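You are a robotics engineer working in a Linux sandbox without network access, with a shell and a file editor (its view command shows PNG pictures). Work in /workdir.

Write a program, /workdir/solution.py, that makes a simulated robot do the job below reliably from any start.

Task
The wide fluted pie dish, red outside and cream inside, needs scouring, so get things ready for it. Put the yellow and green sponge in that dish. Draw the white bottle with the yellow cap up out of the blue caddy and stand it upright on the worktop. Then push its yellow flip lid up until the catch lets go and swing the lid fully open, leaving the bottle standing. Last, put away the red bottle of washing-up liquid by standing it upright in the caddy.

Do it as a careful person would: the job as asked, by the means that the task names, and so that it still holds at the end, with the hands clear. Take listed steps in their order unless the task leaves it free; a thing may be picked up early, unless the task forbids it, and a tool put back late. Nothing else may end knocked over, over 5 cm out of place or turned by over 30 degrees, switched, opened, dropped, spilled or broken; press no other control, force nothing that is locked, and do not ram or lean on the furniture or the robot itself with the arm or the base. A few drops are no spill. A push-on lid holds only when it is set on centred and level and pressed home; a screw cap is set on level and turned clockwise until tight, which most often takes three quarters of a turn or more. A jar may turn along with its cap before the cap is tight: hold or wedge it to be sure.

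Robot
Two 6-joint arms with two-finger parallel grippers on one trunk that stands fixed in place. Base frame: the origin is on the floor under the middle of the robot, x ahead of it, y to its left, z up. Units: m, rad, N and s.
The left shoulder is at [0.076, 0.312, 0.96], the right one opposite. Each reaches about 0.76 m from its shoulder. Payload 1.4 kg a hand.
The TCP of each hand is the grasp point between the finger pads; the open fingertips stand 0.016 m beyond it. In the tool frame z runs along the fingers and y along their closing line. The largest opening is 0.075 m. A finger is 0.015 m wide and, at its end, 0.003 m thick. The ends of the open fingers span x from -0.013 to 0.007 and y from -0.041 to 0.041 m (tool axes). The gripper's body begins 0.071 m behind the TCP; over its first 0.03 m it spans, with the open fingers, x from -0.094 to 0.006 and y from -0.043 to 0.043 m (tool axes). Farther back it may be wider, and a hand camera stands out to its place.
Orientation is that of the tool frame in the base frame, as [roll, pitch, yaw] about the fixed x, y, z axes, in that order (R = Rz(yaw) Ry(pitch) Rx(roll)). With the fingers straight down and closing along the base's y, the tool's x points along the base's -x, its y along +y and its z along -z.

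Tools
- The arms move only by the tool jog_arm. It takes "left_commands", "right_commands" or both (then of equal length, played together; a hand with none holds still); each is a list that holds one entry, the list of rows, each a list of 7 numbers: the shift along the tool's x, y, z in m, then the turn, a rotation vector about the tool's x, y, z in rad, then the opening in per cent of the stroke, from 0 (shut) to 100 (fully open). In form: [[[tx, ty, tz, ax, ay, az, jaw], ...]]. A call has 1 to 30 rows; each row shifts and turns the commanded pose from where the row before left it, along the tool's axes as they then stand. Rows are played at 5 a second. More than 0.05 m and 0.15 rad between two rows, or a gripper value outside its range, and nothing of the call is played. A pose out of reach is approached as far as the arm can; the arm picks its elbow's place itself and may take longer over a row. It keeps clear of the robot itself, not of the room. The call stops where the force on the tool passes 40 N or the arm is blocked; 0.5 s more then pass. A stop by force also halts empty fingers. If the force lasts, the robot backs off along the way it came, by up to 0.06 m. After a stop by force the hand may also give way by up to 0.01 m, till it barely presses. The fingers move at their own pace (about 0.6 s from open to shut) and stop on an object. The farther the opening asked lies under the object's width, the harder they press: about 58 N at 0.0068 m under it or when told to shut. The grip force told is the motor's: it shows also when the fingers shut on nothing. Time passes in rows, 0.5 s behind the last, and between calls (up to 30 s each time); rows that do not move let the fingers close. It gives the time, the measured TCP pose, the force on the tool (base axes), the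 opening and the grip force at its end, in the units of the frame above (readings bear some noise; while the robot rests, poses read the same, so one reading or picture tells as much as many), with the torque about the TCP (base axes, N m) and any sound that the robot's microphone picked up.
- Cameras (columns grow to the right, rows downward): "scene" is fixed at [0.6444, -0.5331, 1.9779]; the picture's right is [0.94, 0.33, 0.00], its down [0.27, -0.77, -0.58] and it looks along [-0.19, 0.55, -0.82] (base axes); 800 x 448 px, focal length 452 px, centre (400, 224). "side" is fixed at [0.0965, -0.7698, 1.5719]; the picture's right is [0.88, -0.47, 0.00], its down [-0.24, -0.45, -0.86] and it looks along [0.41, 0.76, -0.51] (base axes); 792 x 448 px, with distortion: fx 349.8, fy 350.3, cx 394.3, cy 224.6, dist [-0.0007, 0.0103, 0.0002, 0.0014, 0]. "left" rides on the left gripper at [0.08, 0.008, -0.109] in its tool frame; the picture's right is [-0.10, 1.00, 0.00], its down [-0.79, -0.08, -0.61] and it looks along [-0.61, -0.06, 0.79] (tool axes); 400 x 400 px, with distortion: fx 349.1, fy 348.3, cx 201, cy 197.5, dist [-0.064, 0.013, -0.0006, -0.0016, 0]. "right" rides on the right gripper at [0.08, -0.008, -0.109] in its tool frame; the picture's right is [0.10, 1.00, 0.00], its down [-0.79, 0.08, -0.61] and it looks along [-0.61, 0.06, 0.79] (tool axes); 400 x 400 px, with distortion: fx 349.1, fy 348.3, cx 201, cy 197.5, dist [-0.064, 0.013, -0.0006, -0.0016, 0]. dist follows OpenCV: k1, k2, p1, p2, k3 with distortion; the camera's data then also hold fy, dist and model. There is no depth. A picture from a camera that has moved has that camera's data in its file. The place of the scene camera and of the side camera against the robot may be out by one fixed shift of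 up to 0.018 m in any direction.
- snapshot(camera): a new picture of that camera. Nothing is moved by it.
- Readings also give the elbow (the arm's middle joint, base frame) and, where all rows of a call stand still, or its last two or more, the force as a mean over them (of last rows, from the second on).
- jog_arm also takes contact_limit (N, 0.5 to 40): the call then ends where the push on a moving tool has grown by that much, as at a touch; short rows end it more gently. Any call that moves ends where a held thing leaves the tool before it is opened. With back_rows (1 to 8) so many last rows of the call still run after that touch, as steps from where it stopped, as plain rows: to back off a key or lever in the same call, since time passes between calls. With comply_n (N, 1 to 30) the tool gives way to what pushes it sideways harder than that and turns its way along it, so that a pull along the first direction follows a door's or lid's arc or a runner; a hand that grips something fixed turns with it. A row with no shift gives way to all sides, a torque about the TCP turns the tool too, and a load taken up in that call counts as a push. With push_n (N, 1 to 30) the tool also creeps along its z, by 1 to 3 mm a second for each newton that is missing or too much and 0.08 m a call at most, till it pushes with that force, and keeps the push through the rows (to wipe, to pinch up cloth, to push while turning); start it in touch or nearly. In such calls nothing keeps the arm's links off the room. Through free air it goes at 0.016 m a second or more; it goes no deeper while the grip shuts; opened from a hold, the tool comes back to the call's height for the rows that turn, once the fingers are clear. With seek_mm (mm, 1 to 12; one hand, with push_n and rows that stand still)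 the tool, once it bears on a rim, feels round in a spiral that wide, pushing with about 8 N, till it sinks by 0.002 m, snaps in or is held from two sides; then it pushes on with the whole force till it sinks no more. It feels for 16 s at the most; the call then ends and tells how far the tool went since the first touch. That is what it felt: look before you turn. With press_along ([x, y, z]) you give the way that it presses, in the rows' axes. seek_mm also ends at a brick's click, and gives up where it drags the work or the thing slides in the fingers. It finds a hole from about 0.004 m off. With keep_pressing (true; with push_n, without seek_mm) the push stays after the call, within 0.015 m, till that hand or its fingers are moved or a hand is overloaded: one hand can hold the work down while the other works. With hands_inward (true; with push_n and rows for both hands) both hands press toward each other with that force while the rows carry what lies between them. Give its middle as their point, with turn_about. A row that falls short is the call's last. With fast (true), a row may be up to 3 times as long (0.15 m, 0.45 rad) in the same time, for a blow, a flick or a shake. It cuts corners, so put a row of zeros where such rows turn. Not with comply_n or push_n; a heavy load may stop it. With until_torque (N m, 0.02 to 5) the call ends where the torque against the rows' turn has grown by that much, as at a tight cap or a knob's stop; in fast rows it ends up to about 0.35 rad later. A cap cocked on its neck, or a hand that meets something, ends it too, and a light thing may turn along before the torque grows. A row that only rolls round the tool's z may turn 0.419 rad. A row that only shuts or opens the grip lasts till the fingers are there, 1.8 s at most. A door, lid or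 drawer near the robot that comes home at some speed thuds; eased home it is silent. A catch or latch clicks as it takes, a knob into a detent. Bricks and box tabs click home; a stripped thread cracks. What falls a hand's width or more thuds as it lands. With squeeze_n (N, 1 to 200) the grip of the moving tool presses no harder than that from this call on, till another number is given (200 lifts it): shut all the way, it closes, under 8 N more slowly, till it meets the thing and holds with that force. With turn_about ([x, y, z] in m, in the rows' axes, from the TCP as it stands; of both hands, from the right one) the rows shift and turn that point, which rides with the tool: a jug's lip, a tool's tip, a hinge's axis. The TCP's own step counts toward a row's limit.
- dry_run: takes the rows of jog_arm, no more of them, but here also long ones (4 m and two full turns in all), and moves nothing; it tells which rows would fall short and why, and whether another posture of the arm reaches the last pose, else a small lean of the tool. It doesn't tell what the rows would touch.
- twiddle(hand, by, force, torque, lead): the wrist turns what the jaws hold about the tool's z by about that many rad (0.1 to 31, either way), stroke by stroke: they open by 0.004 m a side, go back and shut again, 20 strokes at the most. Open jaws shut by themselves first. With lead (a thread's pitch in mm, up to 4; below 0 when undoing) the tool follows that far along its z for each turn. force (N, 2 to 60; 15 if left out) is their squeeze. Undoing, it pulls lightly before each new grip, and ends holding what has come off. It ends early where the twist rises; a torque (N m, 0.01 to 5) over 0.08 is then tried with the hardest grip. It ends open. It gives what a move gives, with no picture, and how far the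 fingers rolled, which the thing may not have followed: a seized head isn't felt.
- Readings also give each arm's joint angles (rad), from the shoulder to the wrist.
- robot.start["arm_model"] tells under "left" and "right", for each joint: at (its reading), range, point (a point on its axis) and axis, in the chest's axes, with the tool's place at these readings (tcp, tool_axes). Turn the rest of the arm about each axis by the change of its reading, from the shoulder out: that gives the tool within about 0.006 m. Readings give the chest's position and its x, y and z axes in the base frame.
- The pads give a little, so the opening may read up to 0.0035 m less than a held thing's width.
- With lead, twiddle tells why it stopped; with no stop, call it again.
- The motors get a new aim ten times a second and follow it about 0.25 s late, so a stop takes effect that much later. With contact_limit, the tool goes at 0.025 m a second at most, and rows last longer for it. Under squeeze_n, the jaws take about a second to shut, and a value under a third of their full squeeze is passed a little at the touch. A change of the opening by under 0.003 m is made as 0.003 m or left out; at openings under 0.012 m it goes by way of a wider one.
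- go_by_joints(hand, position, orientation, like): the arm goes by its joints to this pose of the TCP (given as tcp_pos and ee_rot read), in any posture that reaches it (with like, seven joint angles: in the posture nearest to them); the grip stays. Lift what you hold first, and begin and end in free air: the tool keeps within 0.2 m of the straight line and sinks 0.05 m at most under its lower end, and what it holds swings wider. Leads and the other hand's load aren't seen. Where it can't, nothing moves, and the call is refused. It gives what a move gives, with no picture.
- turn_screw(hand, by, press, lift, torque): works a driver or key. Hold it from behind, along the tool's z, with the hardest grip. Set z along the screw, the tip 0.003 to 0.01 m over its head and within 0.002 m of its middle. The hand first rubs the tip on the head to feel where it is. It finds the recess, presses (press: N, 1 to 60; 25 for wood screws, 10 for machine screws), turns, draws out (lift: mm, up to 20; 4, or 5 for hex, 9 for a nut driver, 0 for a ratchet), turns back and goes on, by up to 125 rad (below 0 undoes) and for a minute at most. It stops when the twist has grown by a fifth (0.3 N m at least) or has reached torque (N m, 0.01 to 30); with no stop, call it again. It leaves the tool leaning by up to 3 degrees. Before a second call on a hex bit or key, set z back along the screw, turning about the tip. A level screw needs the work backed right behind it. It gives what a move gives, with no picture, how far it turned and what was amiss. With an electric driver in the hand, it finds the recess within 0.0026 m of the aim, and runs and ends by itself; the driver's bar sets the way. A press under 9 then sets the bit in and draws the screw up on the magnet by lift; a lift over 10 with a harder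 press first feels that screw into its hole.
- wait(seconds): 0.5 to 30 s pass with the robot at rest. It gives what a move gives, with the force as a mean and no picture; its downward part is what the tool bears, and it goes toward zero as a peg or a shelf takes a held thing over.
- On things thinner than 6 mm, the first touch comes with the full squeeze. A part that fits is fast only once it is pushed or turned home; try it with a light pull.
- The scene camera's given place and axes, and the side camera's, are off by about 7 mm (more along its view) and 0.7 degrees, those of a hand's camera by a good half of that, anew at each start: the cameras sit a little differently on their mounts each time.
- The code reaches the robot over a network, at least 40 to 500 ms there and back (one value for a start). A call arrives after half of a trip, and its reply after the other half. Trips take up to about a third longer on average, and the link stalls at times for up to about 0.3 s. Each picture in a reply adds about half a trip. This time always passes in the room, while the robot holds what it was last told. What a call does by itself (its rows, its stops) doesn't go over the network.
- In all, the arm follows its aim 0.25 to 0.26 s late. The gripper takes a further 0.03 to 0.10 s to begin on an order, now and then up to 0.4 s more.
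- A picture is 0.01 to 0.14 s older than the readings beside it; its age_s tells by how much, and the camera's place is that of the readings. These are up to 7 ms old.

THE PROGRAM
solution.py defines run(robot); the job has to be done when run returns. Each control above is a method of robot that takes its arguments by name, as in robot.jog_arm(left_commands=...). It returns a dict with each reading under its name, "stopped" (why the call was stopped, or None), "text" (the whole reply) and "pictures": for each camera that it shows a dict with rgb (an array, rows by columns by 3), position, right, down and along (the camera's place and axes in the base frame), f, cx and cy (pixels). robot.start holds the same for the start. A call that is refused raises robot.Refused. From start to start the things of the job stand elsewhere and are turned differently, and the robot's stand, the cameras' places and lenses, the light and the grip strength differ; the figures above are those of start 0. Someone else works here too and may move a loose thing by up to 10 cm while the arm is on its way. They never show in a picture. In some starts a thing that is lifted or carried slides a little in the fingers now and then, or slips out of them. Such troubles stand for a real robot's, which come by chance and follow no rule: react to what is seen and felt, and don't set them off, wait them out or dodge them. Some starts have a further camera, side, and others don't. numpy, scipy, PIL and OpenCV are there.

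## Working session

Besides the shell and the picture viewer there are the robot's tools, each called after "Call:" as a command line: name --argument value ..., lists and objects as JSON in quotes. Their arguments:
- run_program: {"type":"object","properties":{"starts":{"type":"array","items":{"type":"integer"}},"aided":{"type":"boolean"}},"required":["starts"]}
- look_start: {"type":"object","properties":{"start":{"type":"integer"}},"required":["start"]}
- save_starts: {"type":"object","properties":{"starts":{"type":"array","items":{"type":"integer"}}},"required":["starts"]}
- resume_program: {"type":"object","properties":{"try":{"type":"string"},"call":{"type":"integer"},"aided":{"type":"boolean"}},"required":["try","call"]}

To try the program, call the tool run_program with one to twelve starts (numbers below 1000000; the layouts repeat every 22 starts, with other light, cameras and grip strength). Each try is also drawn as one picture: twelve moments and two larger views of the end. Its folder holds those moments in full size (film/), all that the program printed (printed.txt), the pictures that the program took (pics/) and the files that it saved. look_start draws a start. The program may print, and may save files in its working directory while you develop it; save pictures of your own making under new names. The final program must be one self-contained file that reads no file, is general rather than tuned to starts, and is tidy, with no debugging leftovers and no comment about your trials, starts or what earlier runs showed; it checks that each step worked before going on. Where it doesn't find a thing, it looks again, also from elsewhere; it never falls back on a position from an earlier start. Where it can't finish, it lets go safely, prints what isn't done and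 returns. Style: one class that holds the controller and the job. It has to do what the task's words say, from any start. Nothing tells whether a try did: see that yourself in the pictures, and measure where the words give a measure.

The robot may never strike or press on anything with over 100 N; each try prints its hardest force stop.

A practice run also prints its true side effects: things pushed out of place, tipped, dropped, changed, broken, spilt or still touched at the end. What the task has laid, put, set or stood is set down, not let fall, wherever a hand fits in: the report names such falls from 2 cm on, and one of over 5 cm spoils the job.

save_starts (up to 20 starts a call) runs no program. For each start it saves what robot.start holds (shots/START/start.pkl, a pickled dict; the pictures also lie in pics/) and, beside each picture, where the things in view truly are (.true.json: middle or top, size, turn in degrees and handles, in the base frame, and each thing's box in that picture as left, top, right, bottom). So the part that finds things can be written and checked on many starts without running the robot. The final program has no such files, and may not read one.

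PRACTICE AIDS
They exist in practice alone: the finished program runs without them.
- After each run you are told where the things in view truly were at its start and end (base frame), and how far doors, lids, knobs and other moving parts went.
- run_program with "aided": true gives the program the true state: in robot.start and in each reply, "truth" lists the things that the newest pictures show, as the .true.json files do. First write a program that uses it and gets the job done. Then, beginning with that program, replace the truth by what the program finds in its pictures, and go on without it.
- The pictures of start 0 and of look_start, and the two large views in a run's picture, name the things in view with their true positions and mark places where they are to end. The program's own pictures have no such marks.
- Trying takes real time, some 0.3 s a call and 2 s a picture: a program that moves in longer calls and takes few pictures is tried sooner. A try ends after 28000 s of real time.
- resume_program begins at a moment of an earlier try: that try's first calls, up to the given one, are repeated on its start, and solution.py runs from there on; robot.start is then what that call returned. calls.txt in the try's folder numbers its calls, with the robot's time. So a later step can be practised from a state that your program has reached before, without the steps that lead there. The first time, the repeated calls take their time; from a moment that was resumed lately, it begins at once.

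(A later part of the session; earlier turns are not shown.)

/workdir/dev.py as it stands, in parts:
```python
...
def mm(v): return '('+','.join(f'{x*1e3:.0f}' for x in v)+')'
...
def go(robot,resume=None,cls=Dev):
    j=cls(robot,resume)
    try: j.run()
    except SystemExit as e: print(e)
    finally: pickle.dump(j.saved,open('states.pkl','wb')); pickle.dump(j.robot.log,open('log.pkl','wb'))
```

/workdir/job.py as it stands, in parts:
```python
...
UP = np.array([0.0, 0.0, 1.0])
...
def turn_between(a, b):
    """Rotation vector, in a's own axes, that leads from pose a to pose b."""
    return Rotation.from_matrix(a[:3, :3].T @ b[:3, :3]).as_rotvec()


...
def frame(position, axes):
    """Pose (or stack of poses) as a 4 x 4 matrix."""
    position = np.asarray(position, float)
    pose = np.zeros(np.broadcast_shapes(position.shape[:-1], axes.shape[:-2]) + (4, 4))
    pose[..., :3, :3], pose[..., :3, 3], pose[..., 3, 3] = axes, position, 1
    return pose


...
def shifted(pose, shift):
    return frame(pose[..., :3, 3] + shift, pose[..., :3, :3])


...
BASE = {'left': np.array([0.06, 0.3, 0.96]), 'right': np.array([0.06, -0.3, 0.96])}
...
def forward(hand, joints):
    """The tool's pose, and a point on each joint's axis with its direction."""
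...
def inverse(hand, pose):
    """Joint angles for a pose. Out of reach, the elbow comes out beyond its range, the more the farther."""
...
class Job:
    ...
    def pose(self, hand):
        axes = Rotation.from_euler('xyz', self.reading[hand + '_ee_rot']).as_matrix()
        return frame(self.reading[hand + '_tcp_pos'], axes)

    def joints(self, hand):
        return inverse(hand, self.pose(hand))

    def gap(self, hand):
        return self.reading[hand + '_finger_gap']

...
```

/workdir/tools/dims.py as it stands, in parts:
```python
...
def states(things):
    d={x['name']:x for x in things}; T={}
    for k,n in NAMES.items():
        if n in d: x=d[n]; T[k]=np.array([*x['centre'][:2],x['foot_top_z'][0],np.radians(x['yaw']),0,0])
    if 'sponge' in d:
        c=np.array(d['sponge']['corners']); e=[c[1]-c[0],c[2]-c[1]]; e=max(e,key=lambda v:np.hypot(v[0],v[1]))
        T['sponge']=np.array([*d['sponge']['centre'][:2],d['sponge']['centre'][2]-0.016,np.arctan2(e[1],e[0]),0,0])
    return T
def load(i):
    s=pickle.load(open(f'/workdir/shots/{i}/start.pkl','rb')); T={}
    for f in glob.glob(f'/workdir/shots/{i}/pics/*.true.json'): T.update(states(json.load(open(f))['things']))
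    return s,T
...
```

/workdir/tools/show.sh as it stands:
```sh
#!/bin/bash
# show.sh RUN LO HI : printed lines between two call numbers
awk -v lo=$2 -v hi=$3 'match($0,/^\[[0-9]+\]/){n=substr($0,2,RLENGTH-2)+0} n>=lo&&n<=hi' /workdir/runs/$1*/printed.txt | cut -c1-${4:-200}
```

```bash
cd /workdir; tools/show.sh 022_start34 5 35 200; grep -h "Trouble\|!!" runs/022_start{8,9,10,11,15}/printed.txt
```

```text
[5] survey  unsure [] w(0.499,0.121,0.923,-90)(-6,-29) r(0.446,-0.299,0.923,-22)(-8,-30) c(0.562,0.220,0.923,-90)(-2,-20) d(0.653,-0.177,0.923,-90)(1,-37) s(0.427,-0.107,0.923,69)(-14,-2)
      TRUE d(0.652,-0.140,0.923,-174) c(0.564,0.240,0.923,-90) w(0.505,0.150,0.927,-90) r(0.454,-0.269,0.923,164) s(0.441,-0.105,0.923,159) tilts [] lid -0.0
[6] 18.7 R register>travel>swing p=(350,-298,1195) hp=0,45 e=(2,2,-2) 0.2d aim=(-0,2,0) w=0.0 gap=74.9
[7] sight R red bottle (0.457,-0.271,0.940,-17) reach 0.08 lean [-0.1 -3.1] sup 0.74  offset (10,28,17) vs true (3,-2,17) -1
[8] 23.1 R register>park>travel>swing p=(279,-300,1178) hp=0,30 e=(-1,0,-2) 0.4d aim=(-2,1,-2) w=0.0 gap=74.9
[9] survey  unsure [] w(0.499,0.121,0.923,-90)(-6,-29) r(0.446,-0.300,0.923,149)(-8,-31) c(0.561,0.220,0.923,-91)(-3,-20) d(0.653,-0.177,0.923,-90)(1,-37) s(0.427,-0.107,0.923,69)(-14,-2)
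      TRUE d(0.652,-0.140,0.923,-174) c(0.564,0.240,0.923,-90) w(0.505,0.150,0.927,-90) r(0.454,-0.269,0.923,164) s(0.441,-0.105,0.923,159) tilts [] lid -0.0
Next: put the sponge in the dish
  plan (('sponge', 'right', 'dish'),) [-0.11   1.076 -0.081  0.011 -0.    -0.015  0.341  0.009 -0.027] margin 26 cost 1.16
[10] 29.9 R pick_up>close_in>travel>swing p=(412,-126,1042) hp=61,62 e=(1,2,-3) 0.5d aim=(-1,-1,1) w=0.0 gap=74.9
[11] sight R sponge (0.449,-0.093,0.927,158) reach 0.06 lean [ 0.5 -2.4] sup 0.86  offset (22,14,4) vs true (8,12,4) -1
[11] 29.9 R pick_up>close_in>line p=(412,-126,1042) hp=61,62 e=(1,2,-3) 0.5d aim=(-1,-1,1) w=0.0 gap=74.9
Trouble: a pose is out of reach of the right arm
[12] 33.1 R jaws (0.075,) gap=74.9 force=0.1 e=(1,2,-2)
[13] 36.3 R recover>let_go>park>travel>swing p=(277,-302,1180) hp=-1,30 e=(-3,-3,-0) 0.7d aim=(1,-0,-0) w=0.0 gap=74.9
[14] 37.8 L jaws (0.075,) gap=74.9 force=0.0 e=(-2,-1,6)
[15] survey  unsure [] w(0.500,0.127,0.927,-90)(-5,-23) r(0.446,-0.299,0.923,157)(-8,-30) c(0.561,0.220,0.923,-91)(-3,-20) d(0.653,-0.177,0.923,-90)(1,-37) s(0.430,-0.108,0.923,244)(-11,-3)
      TRUE d(0.652,-0.140,0.923,-174) c(0.564,0.240,0.923,-90) w(0.505,0.150,0.927,-90) r(0.454,-0.269,0.923,164) s(0.441,-0.105,0.923,159) tilts [] lid -0.0
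Next: put the sponge in the dish
  plan (('sponge', 'right', 'dish'),) [ 2.081  1.008 -0.058  0.013  0.    -0.014  0.253  0.009  0.007] margin 25 cost 0.99
[16] 44.5 R pick_up>close_in>travel>swing p=(417,-146,1026) hp=60,58 e=(-1,2,-2) 0.5d aim=(1,-0,1) w=0.0 gap=74.9
[17] sight R sponge (0.450,-0.094,0.927,158) reach 0.06 lean [ 0.6 -2.5] sup 0.97  offset (20,14,4) vs true (9,11,4) -1
[18] 50.5 R pick_up>close_in>line p=(416,-80,989) hp=-25,58 e=(1,-1,2) 0.2d aim=(-0,2,-1) w=0.0 gap=74.9
[19] sight R sponge (0.447,-0.095,0.928,158) reach 0.025 lean [ 2.3 -2.5] sup 0.92  offset (18,13,5) vs true (6,10,5) -1
[20] 53.5 R pick_up>close_in>line p=(432,-92,950) hp=-24,58 e=(-3,-1,1) 1.0d aim=(3,2,-6) w=0.0 gap=74.9
[21] 58.2 R jaws (0, 10) gap=26.8 force=7.2 e=(0,1,-1)
Trouble: the right hand has missed the sponge
[22] 59.9 R jaws (0.075,) gap=74.6 force=0.1 e=(1,-3,2)
[23] 62.4 R recover>let_go>line p=(390,-71,1026) hp=-22,58 e=(-1,1,1) 0.3d aim=(-1,1,8) w=0.0 gap=74.6
[24] 65.5 R recover>let_go>park>travel>swing p=(277,-300,1178) hp=-0,30 e=(-3,0,-2) 0.3d aim=(2,-0,1) w=0.0 gap=74.6
[25] 67.0 L jaws (0.075,) gap=74.9 force=0.1 e=(-2,-1,6)
[26] survey  unsure [] w(0.473,0.126,0.927,-90)(-32,-24) r(0.446,-0.299,0.923,162)(-8,-30) c(0.561,0.220,0.923,-91)(-3,-20) d(0.653,-0.177,0.923,-90)(1,-37) s(0.448,-0.166,0.923,169)(-8,-56)
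      TRUE d(0.652,-0.140,0.923,-174) c(0.564,0.240,0.923,-90) w(0.505,0.150,0.927,-90) r(0.454,-0.269,0.923,164) s(0.456,-0.110,0.940,153) tilts [] lid -0.0
Next: put the sponge in the dish
  plan (('sponge', 'right', 'dish'),) [-0.29   0.921 -0.034  0.017 -0.    -0.011  0.16   0.009 -0.019] margin 24 cost 0.87
[27] 72.2 R pick_up>close_in>travel>swing p=(396,-135,1025) hp=-13,52 e=(4,2,1) 0.4d aim=(0,2,2) w=0.0 gap=74.6
[28] sight R sponge (0.521,-0.107,0.953,174) reach 0.06 lean [2.2 0.9] sup 0.36  offset (73,59,30) vs true (65,3,13) 22
Trouble: the sponge is not where it was expected
[29] 75.1 R jaws (0.075,) gap=74.6 force=0.0 e=(4,2,1)
[30] 77.8 R recover>let_go>line p=(337,-123,1098) hp=-12,53 e=(-2,2,2) 0.4d aim=(-0,-1,6) w=0.0 gap=74.6
[31] 81.1 R recover>let_go>park>travel>swing p=(278,-301,1179) hp=0,30 e=(-2,-1,-1) 0.3d aim=(-1,1,-1) w=0.0 gap=74.6
[32] 82.6 L jaws (0.075,) gap=74.9 force=0.0 e=(-2,-1,6)
[33] survey  unsure [] w(0.512,0.105,0.927,-90)(7,-45) r(0.446,-0.300,0.923,329)(-8,-31) c(0.561,0.220,0.923,-91)(-3,-20) d(0.652,-0.177,0.923,-90)(0,-37) s(0.446,-0.164,0.923,171)(-10,-54)
      TRUE d(0.652,-0.140,0.923,-174) c(0.564,0.240,0.923,-90) w(0.505,0.150,0.927,-90) r(0.454,-0.269,0.923,164) s(0.456,-0.110,0.940,153) tilts [] lid -0.0
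Next: put the sponge in the dish
  plan (('sponge', 'right', 'dish'),) [ 1.153  0.938 -0.022  0.014 -0.    -0.008  0.284  0.037  0.015] margin 21 cost 1.27
[34] 88.3 R pick_up>close_in>travel>swing p=(422,-96,1047) hp=-11,54 e=(-0,-1,-3) 0.3d aim=(2,1,2) w=0.0 gap=74.6
[35] sight R sponge (0.554,-0.100,0.930,154) reach 0.06 lean [3.5 1.7] sup 0.44  offset (108,64,7) vs true (98,10,-10) 1
Trouble: the sponge is not where it was expected
```

```bash
cd /workdir && python3 - <<'E'
import pickle,sys,numpy as np
sys.path[:0]=['/workdir']
from job import *
np.set_printoptions(precision=3,suppress=True,linewidth=200)
for run,ns in (('022_start6',(109,111,113,114)),('022_start13',(121,123,124))):
    L=dict(pickle.load(open(f'runs/{run}/log.pkl','rb'))); S=pickle.load(open(f'runs/{run}/states.pkl','rb'))
    for n in ns:
        r=L[n]; print(run,n,r['stopped'],r['right_tcp_pos'],r['right_joint angles'],r['right_ft_force'])
        if n in S: a=S[n]['arms']['right']; print('    goal',a.goal,'aimq',inverse('right',a.aim),'aim',a.aim[:3,3],'model',a.model)
E
grep -n "blocked" runs/022_start13/printed.txt; tools/show.sh 022_start13 108 116 200
```

```text
022_start6 109 None [0.5013, -0.2511, 1.1838] [0.307, -0.129, 0.0, 1.742, 0.168, 2.142, 0.072] [-3.6, -1.1, -8.7]
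    goal [ 0.306 -0.122  1.735  0.173 -0.567  0.078] aimq [ 0.315 -0.137  1.688  0.085 -0.581  0.074] aim [ 0.505 -0.248  1.229] model [ 0.003  0.004  0.012  0.004  0.007  0.003  0.005  0.009 -0.01   0.009  0.004  0.004  4.847]
022_start6 111 None [0.499, 0.0793, 1.3028] [0.82, 0.527, 0.0, 0.604, 0.442, 1.943, -0.04] [-4.3, -4.2, -9.9]
    goal [ 0.81   0.491  0.686  0.401 -0.377 -0.036] aimq [ 0.818  0.469  0.637  0.287 -0.367 -0.029] aim [0.49  0.07  1.356] model [0.001 0.001 0.005 0.015 0.005 0.004 0.002 0.    0.009 0.009 0.002 0.005 5.76 ]
022_start6 113 stopped in row 2 (right hand): the arm was blocked; the commanded pose is now the measured one [0.5047, 0.0842, 1.244] [0.817, 0.546, 0.0, 0.675, 0.52, 1.939, -0.037] [0.1, 1.6, -2.3]
022_start6 114 None [0.5037, 0.0859, 1.2081] [0.819, 0.567, 0.0, 0.696, 0.59, 1.932, -0.033] [4.2, 3.1, -1.1]
    goal [ 0.817  0.548  0.672  0.521 -0.368 -0.037] aimq [ 0.817  0.548  0.672  0.521 -0.368 -0.037] aim [0.505 0.084 1.244] model [0.001 0.001 0.005 0.015 0.005 0.004 0.002 0.    0.009 0.009 0.002 0.005 5.76 ]
022_start13 121 None [0.5079, 0.0986, 1.2997] [0.845, 0.557, 0.0, 0.656, 0.279, 2.016, 0.033] [7.1, 8.3, 4.1]
    goal [ 0.846  0.55   0.679  0.275 -0.454  0.026] aimq [ 0.843  0.521  0.641  0.139 -0.453  0.031] aim [0.499 0.085 1.359] model [ 0.003  0.007  0.004  0.013  0.006  0.008  0.001  0.003  0.01   0.014 -0.001  0.008  5.797]
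022_start13 123 stopped in row 2 (right hand): the arm was blocked; the commanded pose is now the measured one [0.5119, 0.1018, 1.2459] [0.845, 0.583, 0.0, 0.684, 0.396, 2.025, 0.035] [1.1, 0.9, -2.8]
022_start13 124 None [0.511, 0.1034, 1.1991] [0.846, 0.606, 0.0, 0.717, 0.485, 2.021, 0.038] [5.8, 6.9, 1.9]
    goal [ 0.845  0.584  0.685  0.395 -0.452  0.035] aimq [ 0.845  0.584  0.685  0.395 -0.452  0.035] aim [0.512 0.102 1.246] model [ 0.003  0.007  0.004  0.013  0.006  0.008  0.001  0.003  0.01   0.014 -0.001  0.008  5.797]
60:  !!stopped 44 stopped in row 7 (left hand): the arm was blocked; the commanded pose is now the measured one
62:Trouble: the left arm stopped: stopped in row 7 (left hand): the arm was blocked; the commanded pose is now the measured one
149:  !!stopped 114 stopped in row 8 (right hand): the arm was blocked; the commanded pose is now the measured one
151:Trouble: the right arm stopped: stopped in row 8 (right hand): the arm was blocked; the commanded pose is now the measured one
167:  !!stopped 123 stopped in row 2 (right hand): the arm was blocked; the commanded pose is now the measured one
169:Trouble: the right arm stopped: stopped in row 2 (right hand): the arm was blocked; the commanded pose is now the measured one
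[108] 206.9 R jaws (0, 200) gap=28.1 force=50.7 e=(1,1,4)
[109] 208.9 R pick_up>line p=(465,-278,1163) hp=-32,6 e=(1,0,3) 0.4d aim=(-1,-3,31) w=0.0 gap=28.1
[110] 210.3 R pick_up>line p=(465,-279,1183) hp=-32,6 e=(1,-0,2) 0.5d aim=(-2,-3,30) w=5.1 gap=28.1
  follow off 7 offset (11,8,17)
[111] survey [] unsure ['red bottle'] w(0.459,-0.080,0.923,-64)(-3,-15) r(0.454,-0.285,0.923,21)(-6,-13) c(0.603,0.180,0.923,-91)(3,-17) d(0.701,-0.317,0.923,-90)(3,-23) s(0.692,-0.325,0.931,17)(-4,-2
      TRUE d(0.698,-0.294,0.923,81) c(0.600,0.197,0.923,-90) w(0.462,-0.065,0.923,-64) r(0.460,-0.272,0.964,-152) s(0.696,-0.303,0.930,-164) tilts [('pestl', 60)] lid 150.0
  replan (('red bottle', 'right', 'caddy'),) [-0.74   0.063  0.     0.     0.083 -0.065  0.175  0.     0.384] margin 27 cost 0.61
[112] 217.5 R set_down>travel>swing p=(513,94,1294) hp=23,-3 e=(-3,0,-0) 1.0d aim=(-7,-14,59) w=5.9 gap=28.1
  follow off 4 offset (10,4,17)
[113] survey [] unsure ['red bottle'] w(0.459,-0.080,0.923,-64)(-3,-15) r(0.532,0.099,0.923,76)(12,2) c(0.603,0.180,0.923,-91)(3,-17) d(0.701,-0.317,0.923,-90)(3,-23) s(0.692,-0.325,0.931,17)(-4,-22)
      TRUE d(0.698,-0.294,0.923,81) c(0.600,0.197,0.923,-90) w(0.462,-0.065,0.923,-64) r(0.520,0.097,1.064,-97) s(0.696,-0.303,0.930,-164) tilts [('washi', 7), ('pestl', 60)] lid 150.0
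  !!stopped 114 stopped in row 8 (right hand): the arm was blocked; the commanded pose is now the measured one
[115] 222.0 R set_down>line p=(526,103,1154) hp=23,14 e=(-2,-0,-35) 5.7d aim=(2,0,35) w=5.9 gap=28.1
Trouble: the right arm stopped: stopped in row 8 (right hand): the arm was blocked; the commanded pose is now the measured one
[116] 223.2 L jaws (0.075,) gap=75.1 force=0.0 e=(-4,3,4)
```

```bash
cd /workdir && head -3 runs/022_start6/calls.txt | cut -c1-300; python3 - <<'E'
import pickle,sys,glob,numpy as np
sys.path[:0]=['/workdir']
from job import *
np.set_printoptions(precision=3,suppress=True,linewidth=200)
rows=[]
for d in sorted(glob.glob('runs/02[12]_*'))+sorted(glob.glob('runs/01[5-9]_*')):
    try: L=dict(pickle.load(open(f'{d}/log.pkl','rb'))); S=pickle.load(open(f'{d}/states.pkl','rb'))
    except Exception as e: continue
    for n,s in S.items():
        if n not in L or L[n].get('stopped') or 'text' not in L[n]: continue
        for h,a in s['arms'].items():
            r=s['reading']; P=frame(r[h+'_tcp_pos'],Rotation.from_euler('xyz',r[h+'_ee_rot']).as_matrix())
            dq=inverse(h,a.aim)-inverse(h,P)
            rows.append((abs(dq).max(),np.linalg.norm((a.aim-P)[:3,3]),np.linalg.norm(turn_between(P,a.aim)),d[5:],n,h,dq))
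for k in range(3):
    print('by',k)
    seen=set()
    for r in sorted(rows,key=lambda r:-r[k]):
        key=(r[3],round(r[k],4))
        if key in seen: continue
        seen.add(key); print(f'{r[0]:.3f} {r[1]:.3f} {r[2]:.3f}',*r[3:])
        if len(seen)>9: break
L=dict(pickle.load(open(f'runs/022_start6/log.pkl','rb'))); print(L[113]['text']); print(L[111]['text'])
E
tools/show.sh 022_start13 38 60 200
```

```text
1 2.6 s jog_arm
2 5.5 s jog_arm
3 8.0 s jog_arm
by 0
0.180 0.002 0.017 015_start0 125 left [ 0.002  0.094 -0.18   0.108 -0.017  0.02 ]
0.179 0.002 0.017 015_start0 124 left [ 0.001  0.093 -0.179  0.107 -0.017  0.019]
0.178 0.002 0.017 015_start0 122 left [ 0.001  0.092 -0.178  0.107 -0.017  0.019]
0.170 0.089 0.276 016_start0 160 right [ 0.015 -0.041 -0.059 -0.17   0.024  0.03 ]
0.158 0.004 0.005 015_start0 110 left [ 0.006  0.084 -0.158  0.098 -0.008  0.025]
0.157 0.075 0.234 018_start2 57 left [-0.    -0.032 -0.045 -0.157  0.001 -0.001]
0.157 0.055 0.183 022_start6 111 right [-0.001 -0.06   0.038 -0.157  0.004  0.01 ]
0.156 0.085 0.254 021_start14 85 left [ 0.002 -0.049 -0.049 -0.156 -0.01  -0.001]
0.152 0.092 0.263 022_start10 54 left [-0.002 -0.057 -0.054 -0.152  0.003  0.001]
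0.150 0.061 0.197 022_start13 112 right [-0.007 -0.043 -0.    -0.15  -0.004  0.007]
by 1
0.152 0.092 0.263 022_start10 54 left [-0.002 -0.057 -0.054 -0.152  0.003  0.001]
0.170 0.089 0.276 016_start0 160 right [ 0.015 -0.041 -0.059 -0.17   0.024  0.03 ]
0.140 0.087 0.252 021_start3 63 left [-0.    -0.052 -0.061 -0.14  -0.011  0.   ]
0.156 0.085 0.254 021_start14 85 left [ 0.002 -0.049 -0.049 -0.156 -0.01  -0.001]
0.138 0.080 0.234 022_start8 55 left [-0.004 -0.043 -0.053 -0.138 -0.01  -0.004]
0.135 0.080 0.238 022_start10 60 left [-0.004 -0.07  -0.032 -0.135  0.012 -0.   ]
0.138 0.077 0.228 022_start11 35 left [ 0.003 -0.035 -0.055 -0.138 -0.001  0.001]
0.119 0.077 0.213 022_start10 110 right [ 0.003 -0.046 -0.046 -0.119  0.002 -0.008]
0.133 0.075 0.223 022_start10 55 left [-0.003 -0.024 -0.066 -0.133 -0.     0.002]
0.157 0.075 0.234 018_start2 57 left [-0.    -0.032 -0.045 -0.157  0.001 -0.001]
by 2
0.170 0.089 0.276 016_start0 160 right [ 0.015 -0.041 -0.059 -0.17   0.024  0.03 ]
0.152 0.092 0.263 022_start10 54 left [-0.002 -0.057 -0.054 -0.152  0.003  0.001]
0.156 0.085 0.254 021_start14 85 left [ 0.002 -0.049 -0.049 -0.156 -0.01  -0.001]
0.140 0.087 0.252 021_start3 63 left [-0.    -0.052 -0.061 -0.14  -0.011  0.   ]
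0.135 0.080 0.238 022_start10 60 left [-0.004 -0.07  -0.032 -0.135  0.012 -0.   ]
0.157 0.075 0.234 018_start2 57 left [-0.    -0.032 -0.045 -0.157  0.001 -0.001]
0.138 0.080 0.234 022_start8 55 left [-0.004 -0.043 -0.053 -0.138 -0.01  -0.004]
0.144 0.074 0.231 015_start0 41 left [-0.002 -0.031 -0.056 -0.144  0.003  0.006]
0.138 0.077 0.228 022_start11 35 left [ 0.003 -0.035 -0.055 -0.138 -0.001  0.001]
0.134 0.074 0.226 022_start6 57 left [-0.003 -0.029 -0.062 -0.134 -0.014  0.002]
time: 236.4
left_tcp_pos: [0.276, 0.302, 1.1852]
left_ee_rot: [-3.14, 1.065, -3.131]
left_ft_force: [0.4, -0.1, 0.9]
left_moment: [0.0, 0.02, -0.02]
left_finger_gap: 0.0749
left_grasp_force: 0.0
left_joint angles: [-0.012, -0.703, 0.0, 1.726, 1.052, 1.567, -0.002]
left_elbow: [-0.091, 0.2978, 1.1612]
right_tcp_pos: [0.5047, 0.0842, 1.244]
right_ee_rot: [-2.588, 1.384, -2.136]
right_ft_force: [0.1, 1.6, -2.3]
right_moment: [0.12, -0.15, -0.03]
right_finger_gap: 0.0296
right_grasp_force: 60.2
right_joint angles: [0.817, 0.546, 0.0, 0.675, 0.52, 1.939, -0.037]
right_elbow: [0.1671, -0.186, 1.186]
right joints allow a turn about the tool's z of: [2.094, -1.92]
chest position: [0.0001, 0.0001, 0.9601]
chest axes: [[1.0, -0.0001, -0.0001], [0.0001, 1.0, -0.0001], [0.0001, 0.0001, 1.0]]
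stops so far: 1
stopped in row 2 (right hand): the arm was blocked; the commanded pose is now the measured one
time: 233.8
left_tcp_pos: [0.2758, 0.3021, 1.1851]
left_ee_rot: [-3.142, 1.065, -3.133]
left_ft_force: [0.9, -0.6, 0.2]
left_moment: [-0.04, -0.04, 0.01]
left_finger_gap: 0.0749
left_grasp_force: 0.0
left_joint angles: [-0.012, -0.703, 0.0, 1.726, 1.052, 1.567, -0.002]
left_elbow: [-0.091, 0.2978, 1.1612]
right_tcp_pos: [0.499, 0.0793, 1.3028]
right_ee_rot: [-1.607, 1.531, -1.159]
right_ft_force: [-4.3, -4.2, -9.9]
right_moment: [-0.04, 0.01, 0.04]
right_finger_gap: 0.0296
right_grasp_force: 59.9
right_joint angles: [0.82, 0.527, 0.0, 0.604, 0.442, 1.943, -0.04]
right_elbow: [0.164, -0.1879, 1.1881]
right joints allow a turn about the tool's z of: [1.92, -1.92]
chest position: [0.0001, 0.0001, 0.9601]
chest axes: [[1.0, 0.0, -0.0001], [0.0, 1.0, 0.0], [0.0001, 0.0, 1.0]]
[38] 81.8 L pick_up>close_in>travel>swing p=(450,145,1163) hp=-28,10 e=(-0,-3,-3) 0.8d aim=(1,-1,-4) w=0.0 gap=75.1
[39] sight L white bottle (0.532,0.105,0.956,-91) reach 0.06 lean [-1.5 -0.9] sup 0.86  offset (-11,14,29) vs true (-9,-2,29) -1
[40] 84.5 L pick_up>close_in>line p=(494,125,1157) hp=-28,10 e=(-0,0,-2) 0.5d aim=(2,-1,4) w=0.0 gap=75.1
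[41] sight L white bottle (0.532,0.105,0.952,-89) reach 0.025 lean [-1.8 -1.2] sup 0.92  offset (-11,13,25) vs true (-9,-2,25) 1
[42] 86.9 L pick_up>close_in>line p=(531,106,1149) hp=-28,10 e=(-1,1,1) 0.2d aim=(3,-2,2) w=0.0 gap=75.1
[43] 88.5 L jaws (0, 200) gap=39.1 force=51.6 e=(-0,1,3)
  !!stopped 44 stopped in row 7 (left hand): the arm was blocked; the commanded pose is now the measured one
[45] 91.8 L pick_up>line p=(529,106,1151) hp=-28,14 e=(-0,0,-1) 0.2d aim=(0,-0,1) w=0.0 gap=39.1
Trouble: the left arm stopped: stopped in row 7 (left hand): the arm was blocked; the commanded pose is now the measured one
[46] 93.0 R jaws (0.075,) gap=74.9 force=0.1 e=(-2,0,-1)
[47] 94.2 L recover>line p=(528,107,1152) hp=-28,17 e=(-1,1,-21) 3.2d aim=(1,-3,21) w=0.0 gap=39.1
[48] survey [] unsure ['white bottle'] w(0.514,0.101,0.923,-89)(-14,-9) r(0.456,-0.292,0.923,23)(-5,-20) c(0.603,0.181,0.923,-91)(3,-16) d(0.696,-0.324,0.923,-90)(-2,-30) s(0.691,-0.325,0.931,16)(-5,-
      TRUE d(0.698,-0.294,0.923,81) c(0.600,0.197,0.923,-90) w(0.528,0.110,0.926,-90) r(0.461,-0.272,0.923,-152) s(0.696,-0.303,0.930,-164) tilts [('cream', 4), ('pestl', 60)] lid 0.6
  replan (('white bottle', 'left', 'worktop'),) [ 0.778 -0.056  0.     0.     0.44  -0.1    0.     0.    -0.014] margin 30 cost 0.36
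[49] 101.5 L recover>set_down>travel>swing p=(426,-92,1150) hp=-2,15 e=(-3,-6,-40) 7.5d aim=(3,4,38) w=0.0 gap=39.1
[50] survey [] unsure ['white bottle'] w(0.421,-0.088,0.923,-65)(-20,-16) r(0.456,-0.292,0.923,23)(-5,-20) c(0.603,0.181,0.923,-91)(3,-16) d(0.696,-0.324,0.923,-90)(-2,-30) s(0.691,-0.325,0.931,16)(-5
      TRUE d(0.698,-0.294,0.923,81) c(0.600,0.197,0.923,-90) w(0.441,-0.072,0.920,-67) r(0.461,-0.272,0.923,-152) s(0.696,-0.303,0.930,-164) tilts [('cream', 10), ('pestl', 60)] lid 0.3
[51] 103.4 L recover>set_down>settle p=(429,-90,1160) hp=-1,13 e=(-1,-3,-29) 5.5d aim=(1,7,52) w=0.0 gap=39.1
[52] 104.4 L recover>set_down>settle p=(430,-90,1168) hp=-1,12 e=(0,-3,-21) 3.9d aim=(-2,12,59) w=0.0 gap=39.1
Trouble: something is in the way of the left arm
[53] 105.6 R jaws (0.075,) gap=74.9 force=0.1 e=(-2,0,-1)
[54] 106.8 L recover>line p=(429,-86,1195) hp=-1,12 e=(-1,1,-14) 3.5d aim=(-1,9,42) w=0.0 gap=39.1
[55] survey [] unsure ['white bottle'] w(0.432,-0.089,0.923,-63)(-16,-18) r(0.456,-0.292,0.923,23)(-5,-20) c(0.603,0.181,0.923,-91)(3,-16) d(0.696,-0.324,0.923,-90)(-2,-30) s(0.691,-0.325,0.931,16)(-5
      TRUE d(0.698,-0.294,0.923,81) c(0.600,0.197,0.923,-90) w(0.448,-0.071,0.967,-65) r(0.461,-0.272,0.923,-152) s(0.696,-0.303,0.930,-164) tilts [('cream', 9), ('pestl', 60)] lid 0.3
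  replan (('white bottle', 'left', 'worktop'),) [ 1.261 -0.087  0.     0.     0.44  -0.1    0.     0.    -0.013] margin 30 cost 0.36
[56] 110.0 L recover>set_down>travel>swing p=(431,-89,1173) hp=-0,11 e=(1,-2,-16) 2.9d aim=(-3,14,59) w=0.0 gap=39.1
[57] survey [] unsure ['white bottle'] w(0.437,-0.094,0.923,-62)(-14,-19) r(0.456,-0.292,0.923,23)(-5,-20) c(0.603,0.181,0.923,-91)(3,-16) d(0.696,-0.324,0.923,-90)(-2,-30) s(0.691,-0.325,0.931,16)(-5
      TRUE d(0.698,-0.294,0.923,81) c(0.600,0.197,0.923,-90) w(0.451,-0.075,0.944,-64) r(0.461,-0.272,0.923,-152) s(0.696,-0.303,0.930,-164) tilts [('cream', 10), ('pestl', 60)] lid 0.3
[58] 111.8 L recover>set_down>settle p=(431,-91,1183) hp=-2,11 e=(1,-4,-6) 1.5d aim=(-2,14,64) w=0.0 gap=39.1
[59] 112.8 L recover>set_down>settle p=(430,-87,1187) hp=-1,10 e=(-0,0,-2) 0.5d aim=(-4,15,63) w=0.0 gap=39.1
[60] 114.2 L recover>set_down>line p=(428,-87,1171) hp=-1,10 e=(-2,0,-3) 1.1d aim=(-2,10,58) w=0.0 gap=39.1
```

```bash
cd /workdir && cat > exp1.py <<'E'
import dev
from dev import *
class X(Dev):
    def step(s,h,q,zeros=1,**o):
        a=s.arms[h]; pose=forward(h,q)[0]
        rows=[[*(pose-a.aim)[:3,3]@a.aim[:3,:3],*turn_between(a.aim,pose),a.jaw]]+[[0,0,0,0,0,0,a.jaw]]*zeros
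        s.reading.update(s.robot.jog_arm(**{h+'_commands':[[[float(x) for x in r] for r in rows]]},**o)); a.aim=pose
        P=s.pose(h); print(s.robot.n,f"{s.reading['time']:.1f}",(q-s.joints(h)).round(3),mm((pose-P)[:3,3]),f'{np.linalg.norm(turn_between(P,pose)):.3f}',s.reading[h+'_ft_force'],s.reading[h+'_moment'],s.joints(h)[3].round(3),s.reading['stopped'])
        return not s.reading['stopped']
    def run(s):
        h=[h for h in BASE if s.gap(h)<0.06][0]; q=inverse(h,s.arms[h].aim)
        if h=='left':
            for i in range(45):
                q=q+np.array([0,-0.002,-0.002,-0.007,0,0])*(3 if i<5 else 1)
                if not s.step(h,q): break
        else:
            for i in range(8):
                q=q+[0,0,0,0.008,0,0]
                if not s.step(h,q): return
            for i in range(25):
                q=q-[0,0,0,0.005,0,0]
                if not s.step(h,q): return
E
cat > solution.py <<'E'
import sys
sys.path.insert(0,'/workdir')
import dev,exp1
def run(robot): dev.go(robot,('022_start6',111) if robot.start['right_finger_gap']<0.06 else ('022_start13',43),exp1.X)
E
```

```text
(no output)
```

Call:
resume_program --try "022_start6" --call 111

```text
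start 6: the program ran to its end; ended at 235 s after 1 calls; force stops 0; side effects: washing up liquid is still touched; picture: runs/023_start6/film.png
truly, at the start (base frame, m): sponge middle [0.411, -0.125, 0.939]; pie dish middle [0.742, -0.341, 0.945], turned -94.0 degrees; cream cleaner middle [0.541, 0.103, 1.03], turned -90.0 degrees; main worktop top [0.74, -0.16, 0.923], turned -90.0 degrees; cream cleaner flip lid middle [0.541, 0.103, 1.137], turned to -0.0 degrees (shut 0.0, open 150.0); washing-up liquid middle [0.508, -0.249, 1.035], turned 34.0 degrees; carry caddy middle [0.6, 0.193, 1.028], turned -90.0 degrees; cutlery drawer middle [0.575, 0.399, 0.718], slid to 0.0 (shut 0.0, open 0.42); grey-blue bowl middle [0.55, -0.597, 0.965], turned -90.0 degrees
truly, at the end (base frame, m): sponge middle [0.726, -0.318, 0.946]; pie dish middle [0.742, -0.341, 0.945], turned -95.0 degrees; cream cleaner middle [0.437, -0.098, 1.026], turned -55.0 degrees; main worktop top [0.74, -0.16, 0.923], turned -90.0 degrees; cream cleaner flip lid middle [0.469, -0.075, 1.137], turned to 150.0 degrees (shut 0.0, open 150.0); washing-up liquid middle [0.508, 0.079, 1.138], turned 76.0 degrees; carry caddy middle [0.6, 0.193, 1.028], turned -90.0 degrees; clear clip box middle [0.86, 0.153, 0.969], turned -90.0 degrees
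truly, parts that move: cream cleaner flip lid turns from 0 (shut) to 150 (open) degrees: -0 at the start, -0 to 150 on the way, 150 at the end; cutlery drawer slides from 0 (shut) to 420 (open) mm: 0 at the start, 0 to 0 on the way, 0 at the end; front lid clip turns from 0 (shut) to 90 (open) degrees: 0 at the start, 0 to 0 on the way, 0 at the end; right lid clip turns from 0 (shut) to 90 (open) degrees: 0 at the start, 0 to 0 on the way, 0 at the end; kitchen scale tare button slides from 0 (shut) to 2 (open) mm: -0 at the start, -0 to -0 on the way, -0 at the end; back lid clip turns from 0 (shut) to 90 (open) degrees: 0 at the start, 0 to 0 on the way, 0 at the end
  !!stopped 112 stopped in row 2 (right hand): the arm was blocked; the commanded pose is now the measured one
112 235.4 [-0.002 -0.087  0.005 -0.261  0.002  0.008] (-12,-13,105) 0.345 [0.8, 1.4, -1.1] [0.05, -0.05, -0.01] 0.556 stopped in row 2 (right hand): the arm was blocked; the commanded pose is now the measured one
```

Call:
resume_program --try "022_start13" --call 43

```text
start 13: the program ran to its end; ended at 97 s after 8 calls; force stops 0; side effects: cream cleaner is still touched; cream cleaner lid is still touched; picture: runs/024_start13/film.png
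truly, at the start (base frame, m): sponge middle [0.485, -0.076, 0.939]; pie dish middle [0.698, -0.294, 0.945], turned 81.0 degrees; cream cleaner middle [0.541, 0.107, 1.03], turned -90.0 degrees; main worktop top [0.74, -0.16, 0.923], turned -90.0 degrees; cream cleaner flip lid middle [0.541, 0.107, 1.137], turned to -0.0 degrees (shut 0.0, open 150.0); washing-up liquid middle [0.461, -0.272, 1.035], turned -152.0 degrees; carry caddy middle [0.6, 0.197, 1.028], turned -90.0 degrees; cutlery drawer middle [0.575, 0.399, 0.718], slid to 0.0 (shut 0.0, open 0.42); grey-blue bowl middle [0.55, -0.593, 0.965], turned -90.0 degrees
truly, at the end (base frame, m): sponge middle [0.696, -0.303, 0.946]; pie dish middle [0.698, -0.294, 0.945], turned 81.0 degrees; cream cleaner middle [0.542, 0.107, 1.03], turned -90.0 degrees; main worktop top [0.74, -0.16, 0.923], turned -90.0 degrees; cream cleaner flip lid middle [0.542, 0.107, 1.137], turned to 0.1 degrees (shut 0.0, open 150.0); washing-up liquid middle [0.461, -0.272, 1.035], turned -152.0 degrees; carry caddy middle [0.6, 0.197, 1.028], turned -90.0 degrees; clear clip box middle [0.86, 0.157, 0.969], turned -90.0 degrees; front lid clip middle [0.875, -0.09, 0.929], turned to 0.0 degrees (shut 0.0, open 90.0)
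truly, parts that move: cream cleaner flip lid turns from 0 (shut) to 150 (open) degrees: -0 at the start, -0 to 0.1 on the way, 0.1 at the end; cutlery drawer slides from 0 (shut) to 420 (open) mm: 0 at the start, 0 to 0 on the way, 0 at the end; front lid clip turns from 0 (shut) to 90 (open) degrees: 0 at the start, 0 to 0 on the way, 0 at the end; right lid clip turns from 0 (shut) to 90 (open) degrees: 0 at the start, 0 to 0 on the way, 0 at the end; back lid clip turns from 0 (shut) to 90 (open) degrees: 0 at the start, 0 to 0 on the way, 0 at the end; left lid clip turns from 0 (shut) to 90 (open) degrees: 0 at the start, 0 to 0 on the way, 0 at the end
44 89.5 [-0.001  0.003 -0.011 -0.026 -0.    -0.009] (3,-2,10) 0.035 [-4.9, 2.0, -3.5] [0.04, -0.19, -0.01] -0.037 None
45 90.5 [-0.001 -0.003 -0.016 -0.047  0.001 -0.009] (3,-2,20) 0.066 [-3.6, 1.5, -4.5] [0.1, -0.11, -0.07] -0.037 None
46 91.5 [-0.002 -0.01  -0.02  -0.07  -0.    -0.01 ] (3,-3,31) 0.099 [-4.3, 0.9, -5.3] [0.04, -0.06, -0.02] -0.035 None
47 92.5 [-0.002 -0.014 -0.026 -0.09  -0.    -0.009] (3,-3,41) 0.130 [-1.6, 1.3, -3.2] [0.09, 0.03, -0.02] -0.036 None
48 93.5 [-0.001 -0.021 -0.031 -0.113 -0.003 -0.01 ] (3,-3,51) 0.163 [-3.8, 1.1, -6.7] [0.07, -0.1, -0.04] -0.035 None
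49 94.5 [-0.001 -0.023 -0.034 -0.115 -0.003 -0.01 ] (3,-2,55) 0.172 [-2.2, 2.2, -6.4] [0.03, -0.07, -0.05] -0.039 None
50 95.5 [-0.    -0.026 -0.035 -0.123 -0.004 -0.01 ] (2,-2,59) 0.183 [-4.3, 1.5, -6.4] [0.04, -0.11, -0.02] -0.038 None
  !!stopped 51 stopped in row 2 (left hand): the arm was blocked; the commanded pose is now the measured one
51 97.0 [ 0.001 -0.028 -0.04  -0.133 -0.008 -0.008] (2,-2,65) 0.201 [-1.0, 0.0, 0.4] [0.04, 0.05, 0.01] -0.035 stopped in row 2 (left hand): the arm was blocked; the commanded pose is now the measured one
```

```bash
cd /workdir && python3 - <<'E'
import pickle,sys,glob,numpy as np
sys.path[:0]=['/workdir']
from job import *
np.set_printoptions(precision=3,suppress=True,linewidth=200)
rows=[]
def pose(r,h): return frame(r[h+'_tcp_pos'],Rotation.from_euler('xyz',r[h+'_ee_rot']).as_matrix())
for d in sorted(glob.glob('runs/02[12]_*'))+sorted(glob.glob('runs/01[5-9]_*')):
    try: L=dict(pickle.load(open(f'{d}/log.pkl','rb'))); S=pickle.load(open(f'{d}/states.pkl','rb'))
    except Exception as e: continue
    import re
    lines={}
    for l in open(d+'/printed.txt'):
        m=re.match(r'\[(\d+)\] [\d.]+ ([LR]) (\S+)',l)
        if m: lines[int(m[1])]=(m[2],m[3])
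    for n,s in S.items():
        if n not in L or n not in lines or n-1 not in L or L[n].get('stopped') or 'text' not in L[n]: continue
        h='left' if lines[n][0]=='L' else 'right'; a=s['arms'][h]
        if h+'_tcp_pos' not in L[n-1]:
            prev=S.get(n-1,{}).get('reading')
            if not prev: continue
        else: prev=L[n-1]
        P=pose(s['reading'],h); P0=pose(prev,h)
        dq=inverse(h,a.aim)-inverse(h,P); mv=inverse(h,P)-inverse(h,P0)
        if np.linalg.norm((a.aim-P)[:3,3])>0.04: rows.append((np.linalg.norm((P-P0)[:3,3]),abs(dq).max(),np.linalg.norm((a.aim-P)[:3,3]),np.linalg.norm(turn_between(P,a.aim)),d[5:],n,lines[n],dq[1:4],mv[1:4]))
for r in sorted(rows,key=lambda r:r[0])[:32]: print(f'moved {r[0]*1e3:.0f} dq {r[1]:.3f} pos {r[2]*1e3:.0f} ang {r[3]:.3f}',*r[4:])
E
```

```text
moved 0 dq 0.111 pos 44 ang 0.156 018_start2 86 ('R', 'open_lid>pop_lid') [-0.028 -0.024 -0.111] [ 0.     0.    -0.002]
moved 1 dq 0.125 pos 53 ang 0.179 017_start0 72 ('R', 'open_lid>pop_lid') [-0.031 -0.026 -0.125] [-0.    -0.001 -0.001]
moved 1 dq 0.088 pos 47 ang 0.145 022_start13 125 ('R', 'recover>line') [-0.024 -0.033 -0.088] [ 0.001  0.001 -0.002]
moved 1 dq 0.090 pos 44 ang 0.143 017_start0 71 ('R', 'open_lid>pop_lid') [-0.024 -0.031 -0.09 ] [-0.    -0.001 -0.002]
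moved 1 dq 0.078 pos 41 ang 0.128 016_start0 149 ('R', 'open_lid>pop_lid>settle') [0.029 0.02  0.078] [ 0.002  0.002 -0.005]
moved 1 dq 0.170 pos 89 ang 0.276 016_start0 160 ('R', 'open_lid>pop_lid') [-0.041 -0.059 -0.17 ] [-0.    -0.    -0.003]
moved 1 dq 0.060 pos 41 ang 0.131 022_start13 63 ('L', 'recover>set_down>line') [-0.023 -0.048 -0.06 ] [ 0.025 -0.067  0.091]
moved 2 dq 0.080 pos 46 ang 0.166 022_start8 60 ('L', 'set_down>settle') [-0.027 -0.048 -0.08 ] [-0.     0.003 -0.003]
moved 2 dq 0.126 pos 66 ang 0.201 018_start1 71 ('R', 'open_lid>pop_lid') [-0.032 -0.044 -0.126] [ 0.002 -0.002 -0.002]
moved 2 dq 0.090 pos 49 ang 0.149 018_start1 70 ('R', 'open_lid>pop_lid') [-0.022 -0.037 -0.09 ] [-0.004 -0.003  0.005]
moved 2 dq 0.122 pos 67 ang 0.205 016_start0 159 ('R', 'open_lid>pop_lid') [-0.031 -0.047 -0.122] [-0.004 -0.009  0.016]
moved 3 dq 0.116 pos 61 ang 0.184 018_start2 21 ('R', 'set_down>settle') [-0.012 -0.056 -0.116] [ 0.002 -0.003  0.003]
moved 4 dq 0.083 pos 43 ang 0.137 016_start0 150 ('R', 'open_lid>pop_lid>settle') [0.032 0.019 0.083] [-0.002  0.001  0.015]
moved 4 dq 0.110 pos 72 ang 0.222 022_start11 41 ('L', 'set_down>settle') [-0.066 -0.042 -0.11 ] [ 0.    -0.006 -0.009]
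moved 4 dq 0.129 pos 60 ang 0.183 022_start11 91 ('R', 'set_down>settle') [-0.05  -0.005 -0.129] [-0.001  0.023 -0.029]
moved 4 dq 0.061 pos 41 ang 0.139 022_start8 62 ('L', 'set_down>line') [-0.036 -0.029 -0.061] [-0.056  0.132 -0.127]
moved 5 dq 0.118 pos 56 ang 0.192 022_start11 40 ('L', 'set_down>settle') [-0.057 -0.013 -0.118] [-0.002  0.017 -0.01 ]
moved 5 dq 0.095 pos 49 ang 0.171 022_start9 41 ('L', 'set_down>settle') [-0.038 -0.032 -0.095] [ 0.027 -0.035  0.022]
moved 5 dq 0.113 pos 59 ang 0.175 018_start2 116 ('R', 'set_down>settle') [-0.033 -0.032 -0.113] [ 0.004 -0.008  0.011]
moved 6 dq 0.134 pos 53 ang 0.183 018_start1 188 ('L', 'set_down>settle') [-0.023 -0.03  -0.134] [ 0.003 -0.007 -0.009]
moved 6 dq 0.106 pos 65 ang 0.200 022_start13 59 ('L', 'recover>set_down>settle') [-0.064 -0.036 -0.106] [-0.   -0.01  0.01]
moved 6 dq 0.078 pos 50 ang 0.170 022_start6 62 ('L', 'set_down>settle') [-0.026 -0.06  -0.078] [ 0.001 -0.018  0.002]
moved 7 dq 0.136 pos 61 ang 0.218 022_start15 40 ('R', 'set_down>settle') [-0.036 -0.049 -0.136] [ 0.001 -0.016  0.001]
moved 8 dq 0.125 pos 65 ang 0.214 022_start10 59 ('L', 'set_down>settle') [-0.032 -0.057 -0.125] [ 0.009 -0.031 -0.   ]
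moved 8 dq 0.097 pos 61 ang 0.184 022_start13 52 ('L', 'recover>set_down>settle') [-0.054 -0.041 -0.097] [-0.003 -0.005 -0.028]
moved 8 dq 0.095 pos 66 ang 0.192 021_start3 68 ('L', 'set_down>travel>swing') [-0.061 -0.036 -0.095] [-0.003  0.026 -0.051]
moved 9 dq 0.119 pos 57 ang 0.178 022_start8 113 ('R', 'set_down>settle') [-0.044 -0.015 -0.119] [-0.001  0.019  0.004]
moved 9 dq 0.095 pos 50 ang 0.176 022_start11 43 ('L', 'set_down>line') [-0.04  -0.031 -0.095] [-0.043  0.131 -0.131]
moved 10 dq 0.095 pos 65 ang 0.201 022_start13 58 ('L', 'recover>set_down>settle') [-0.062 -0.043 -0.095] [-0.016 -0.002 -0.016]
moved 11 dq 0.101 pos 52 ang 0.171 022_start13 51 ('L', 'recover>set_down>settle') [-0.04  -0.038 -0.101] [ 0.001 -0.019 -0.012]
moved 11 dq 0.096 pos 52 ang 0.155 022_start10 22 ('R', 'set_down>line') [-0.049 -0.01  -0.096] [-0.028  0.114 -0.119]
moved 11 dq 0.097 pos 52 ang 0.167 022_start9 43 ('L', 'set_down>line') [-0.053 -0.017 -0.097] [-0.06   0.162 -0.137]
```

```bash
cd /workdir && tools/show.sh 016_start0 158 162 200; cat > exp1.py <<'E'
import dev
from dev import *
class X(Dev):
    def step(s,h,qs,zeros=1,tag='',**o):
        a=s.arms[h]; rows=[]; t=s.reading['time']; q0=s.joints(h)
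        for q in np.atleast_2d(qs):
            pose=forward(h,q)[0]; rows.append([*(pose-a.aim)[:3,3]@a.aim[:3,:3],*turn_between(a.aim,pose),a.jaw]); a.aim=pose
        rows+=[[0,0,0,0,0,0,a.jaw]]*zeros
        s.reading.update(s.robot.jog_arm(**{h+'_commands':[[[float(x) for x in r] for r in rows]]},**o))
        P=s.pose(h); print(tag,zeros,o,f"dt {s.reading['time']-t:.1f} err",(q-s.joints(h))[1:4].round(3),'moved',(s.joints(h)-q0).round(3),'BLOCKED' if s.reading['stopped'] else '')
        return not s.reading['stopped']
    def restore(s,h,A,j):
        s.reading.update(s.robot.go_by_joints(hand=h,position=A[:3,3].tolist(),orientation=Rotation.from_matrix(A[:3,:3]).as_euler('xyz').tolist(),like=j)); s.arms[h].aim=A
        print('   restore',(inverse(h,A)-s.joints(h))[1:4].round(3),s.reading['stopped'])
    def run(s):
        s.robot.note=lambda r:r
        h='right'; A=s.arms[h].aim; q=inverse(h,A); j=s.reading[h+'_joint angles']; E=np.eye(6)
        tests=[('swing',q+0.04*E[0],0,{}),('swing',q+0.04*E[0],1,{}),('swing',q+0.04*E[0],3,{}),('roll',q+0.03*E[5],0,{}),('roll',q+0.03*E[5],1,{}),
               ('still',q,0,{}),('still',q+1e-4,0,{}),('still',q+1e-3,1,dict(fast=True)),('still',q+1e-3,1,dict(contact_limit=40)),
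               ('relax2',q+0.02*E[3],1,{}),('relax3',q+0.03*E[3],1,{}),('relax4',q+0.04*E[3],1,{})]
        for tag,qq,z,o in tests:
            s.step(h,qq,z,tag,**o)
            s.restore(h,shifted(A,-0.03*UP),j); s.restore(h,A,j)
E
```

```text
[158] 259.1 R open_lid>pop_lid>line p=(476,-95,1112) hp=19,2 e=(8,-10,-9) 3.4d aim=(0,8,27) w=0.0 gap=0.0
[159] 260.5 R open_lid>pop_lid p=(476,-95,1114) hp=20,2 e=(7,-9,-12) 3.4d aim=(-9,8,66) w=0.0 gap=0.0
[160] 261.9 R open_lid>pop_lid p=(476,-95,1115) hp=19,2 e=(7,-10,-11) 3.4d aim=(-14,6,88) w=0.0 gap=0.0
  !!stopped 161 stopped in row 4 (right hand): the arm was blocked; the commanded pose is now the measured one
[161] 263.8 R open_lid>pop_lid p=(478,-97,1108) hp=19,3 e=(0,0,0) 0.0d aim=(0,0,0) w=0.0 gap=0.0
Trouble: the right arm stopped: stopped in row 4 (right hand): the arm was blocked; the commanded pose is now the measured one
too many troubles
```

Call:
resume_program --try "022_start6" --call 111

```text
start 6: the program ran to its end; ended at 275 s after 36 calls; force stops 0; side effects: washing up liquid is still touched; picture: runs/025_start6/film.png
truly, at the start (base frame, m): sponge middle [0.411, -0.125, 0.939]; pie dish middle [0.742, -0.341, 0.945], turned -94.0 degrees; cream cleaner middle [0.541, 0.103, 1.03], turned -90.0 degrees; main worktop top [0.74, -0.16, 0.923], turned -90.0 degrees; cream cleaner flip lid middle [0.541, 0.103, 1.137], turned to -0.0 degrees (shut 0.0, open 150.0); washing-up liquid middle [0.508, -0.249, 1.035], turned 34.0 degrees; carry caddy middle [0.6, 0.193, 1.028], turned -90.0 degrees; cutlery drawer middle [0.575, 0.399, 0.718], slid to 0.0 (shut 0.0, open 0.42); grey-blue bowl middle [0.55, -0.597, 0.965], turned -90.0 degrees
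truly, at the end (base frame, m): sponge middle [0.726, -0.318, 0.946]; pie dish middle [0.742, -0.341, 0.945], turned -95.0 degrees; cream cleaner middle [0.437, -0.098, 1.026], turned -55.0 degrees; main worktop top [0.74, -0.16, 0.923], turned -90.0 degrees; cream cleaner flip lid middle [0.469, -0.075, 1.137], turned to 150.0 degrees (shut 0.0, open 150.0); washing-up liquid middle [0.515, 0.089, 1.199], turned 77.0 degrees; carry caddy middle [0.598, 0.192, 1.028], turned -90.0 degrees
truly, parts that move: cream cleaner flip lid turns from 0 (shut) to 150 (open) degrees: -0 at the start, -0 to 150 on the way, 150 at the end; cutlery drawer slides from 0 (shut) to 420 (open) mm: 0 at the start, 0 to 0 on the way, 0 at the end
swing 0 {} dt 0.9 err [-0.062  0.021 -0.142] moved [ 0.038  0.002  0.015 -0.014 -0.003  0.   ] 
   restore [-0.06  -0.022 -0.143] None
   restore [-0.008 -0.046 -0.098] None
swing 1 {} dt 1.1 err [-0.023 -0.045 -0.111] moved [ 0.032  0.015 -0.001  0.013  0.003  0.002] 
   restore [-0.066 -0.021 -0.148] None
   restore [-0.012 -0.036 -0.105] None
swing 3 {} dt 2.0 err [-0.042 -0.074 -0.204] moved [ 0.035  0.03   0.038  0.1   -0.001 -0.001] BLOCKED
   restore [-0.06  -0.023 -0.137] None
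   restore [-0.017 -0.035 -0.105] None
roll 0 {} dt 0.8 err [-0.026 -0.026 -0.118] moved [-0.001  0.01  -0.01   0.013 -0.     0.023] 
   restore [-0.065 -0.016 -0.152] None
   restore [-0.022 -0.025 -0.11 ] None
roll 1 {} dt 1.1 err [-0.022 -0.038 -0.119] moved [-0.     0.001  0.013  0.009  0.001  0.02 ] 
   restore [-0.063 -0.019 -0.151] None
   restore [-0.017 -0.033 -0.108] None
still 0 {} dt 0.9 err [-0.018 -0.029 -0.113] moved [-0.     0.001 -0.004  0.005  0.     0.001] 
   restore [-0.069 -0.024 -0.153] None
   restore [-0.016 -0.023 -0.109] None
still 0 {} dt 0.9 err [-0.013 -0.028 -0.112] moved [-0.002 -0.003  0.005  0.003  0.004  0.001] 
   restore [-0.068 -0.027 -0.151] None
   restore [-0.013 -0.032 -0.108] None
still 1 {'fast': True} dt 1.1 err [-0.02  -0.029 -0.113] moved [ 0.002  0.008 -0.002  0.006  0.    -0.001] 
   restore [-0.071 -0.017 -0.151] None
   restore [-0.012 -0.033 -0.107] None
still 1 {'contact_limit': 40} dt 1.7 err [-0.046 -0.048 -0.24 ] moved [0.001 0.036 0.016 0.135 0.001 0.001] BLOCKED
   restore [-0.062 -0.009 -0.151] None
   restore [-0.024 -0.026 -0.112] None
relax2 1 {} dt 1.2 err [-0.029 -0.028 -0.122] moved [0.    0.005 0.002 0.03  0.    0.001] 
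   restore [-0.066 -0.014 -0.155] None
   restore [-0.017 -0.027 -0.114] None
relax3 1 {} dt 1.6 err [-0.045 -0.065 -0.222] moved [ 0.002  0.028  0.038  0.138 -0.     0.004] BLOCKED
   restore [-0.058 -0.025 -0.135] None
   restore [-0.02  -0.031 -0.108] None
relax4 1 {} dt 1.1 err [-0.026 -0.038 -0.115] moved [ 0.     0.006  0.007  0.046 -0.001 -0.002] 
   restore [-0.069 -0.016 -0.15 ] None
   restore [-0.017 -0.032 -0.107] None
```

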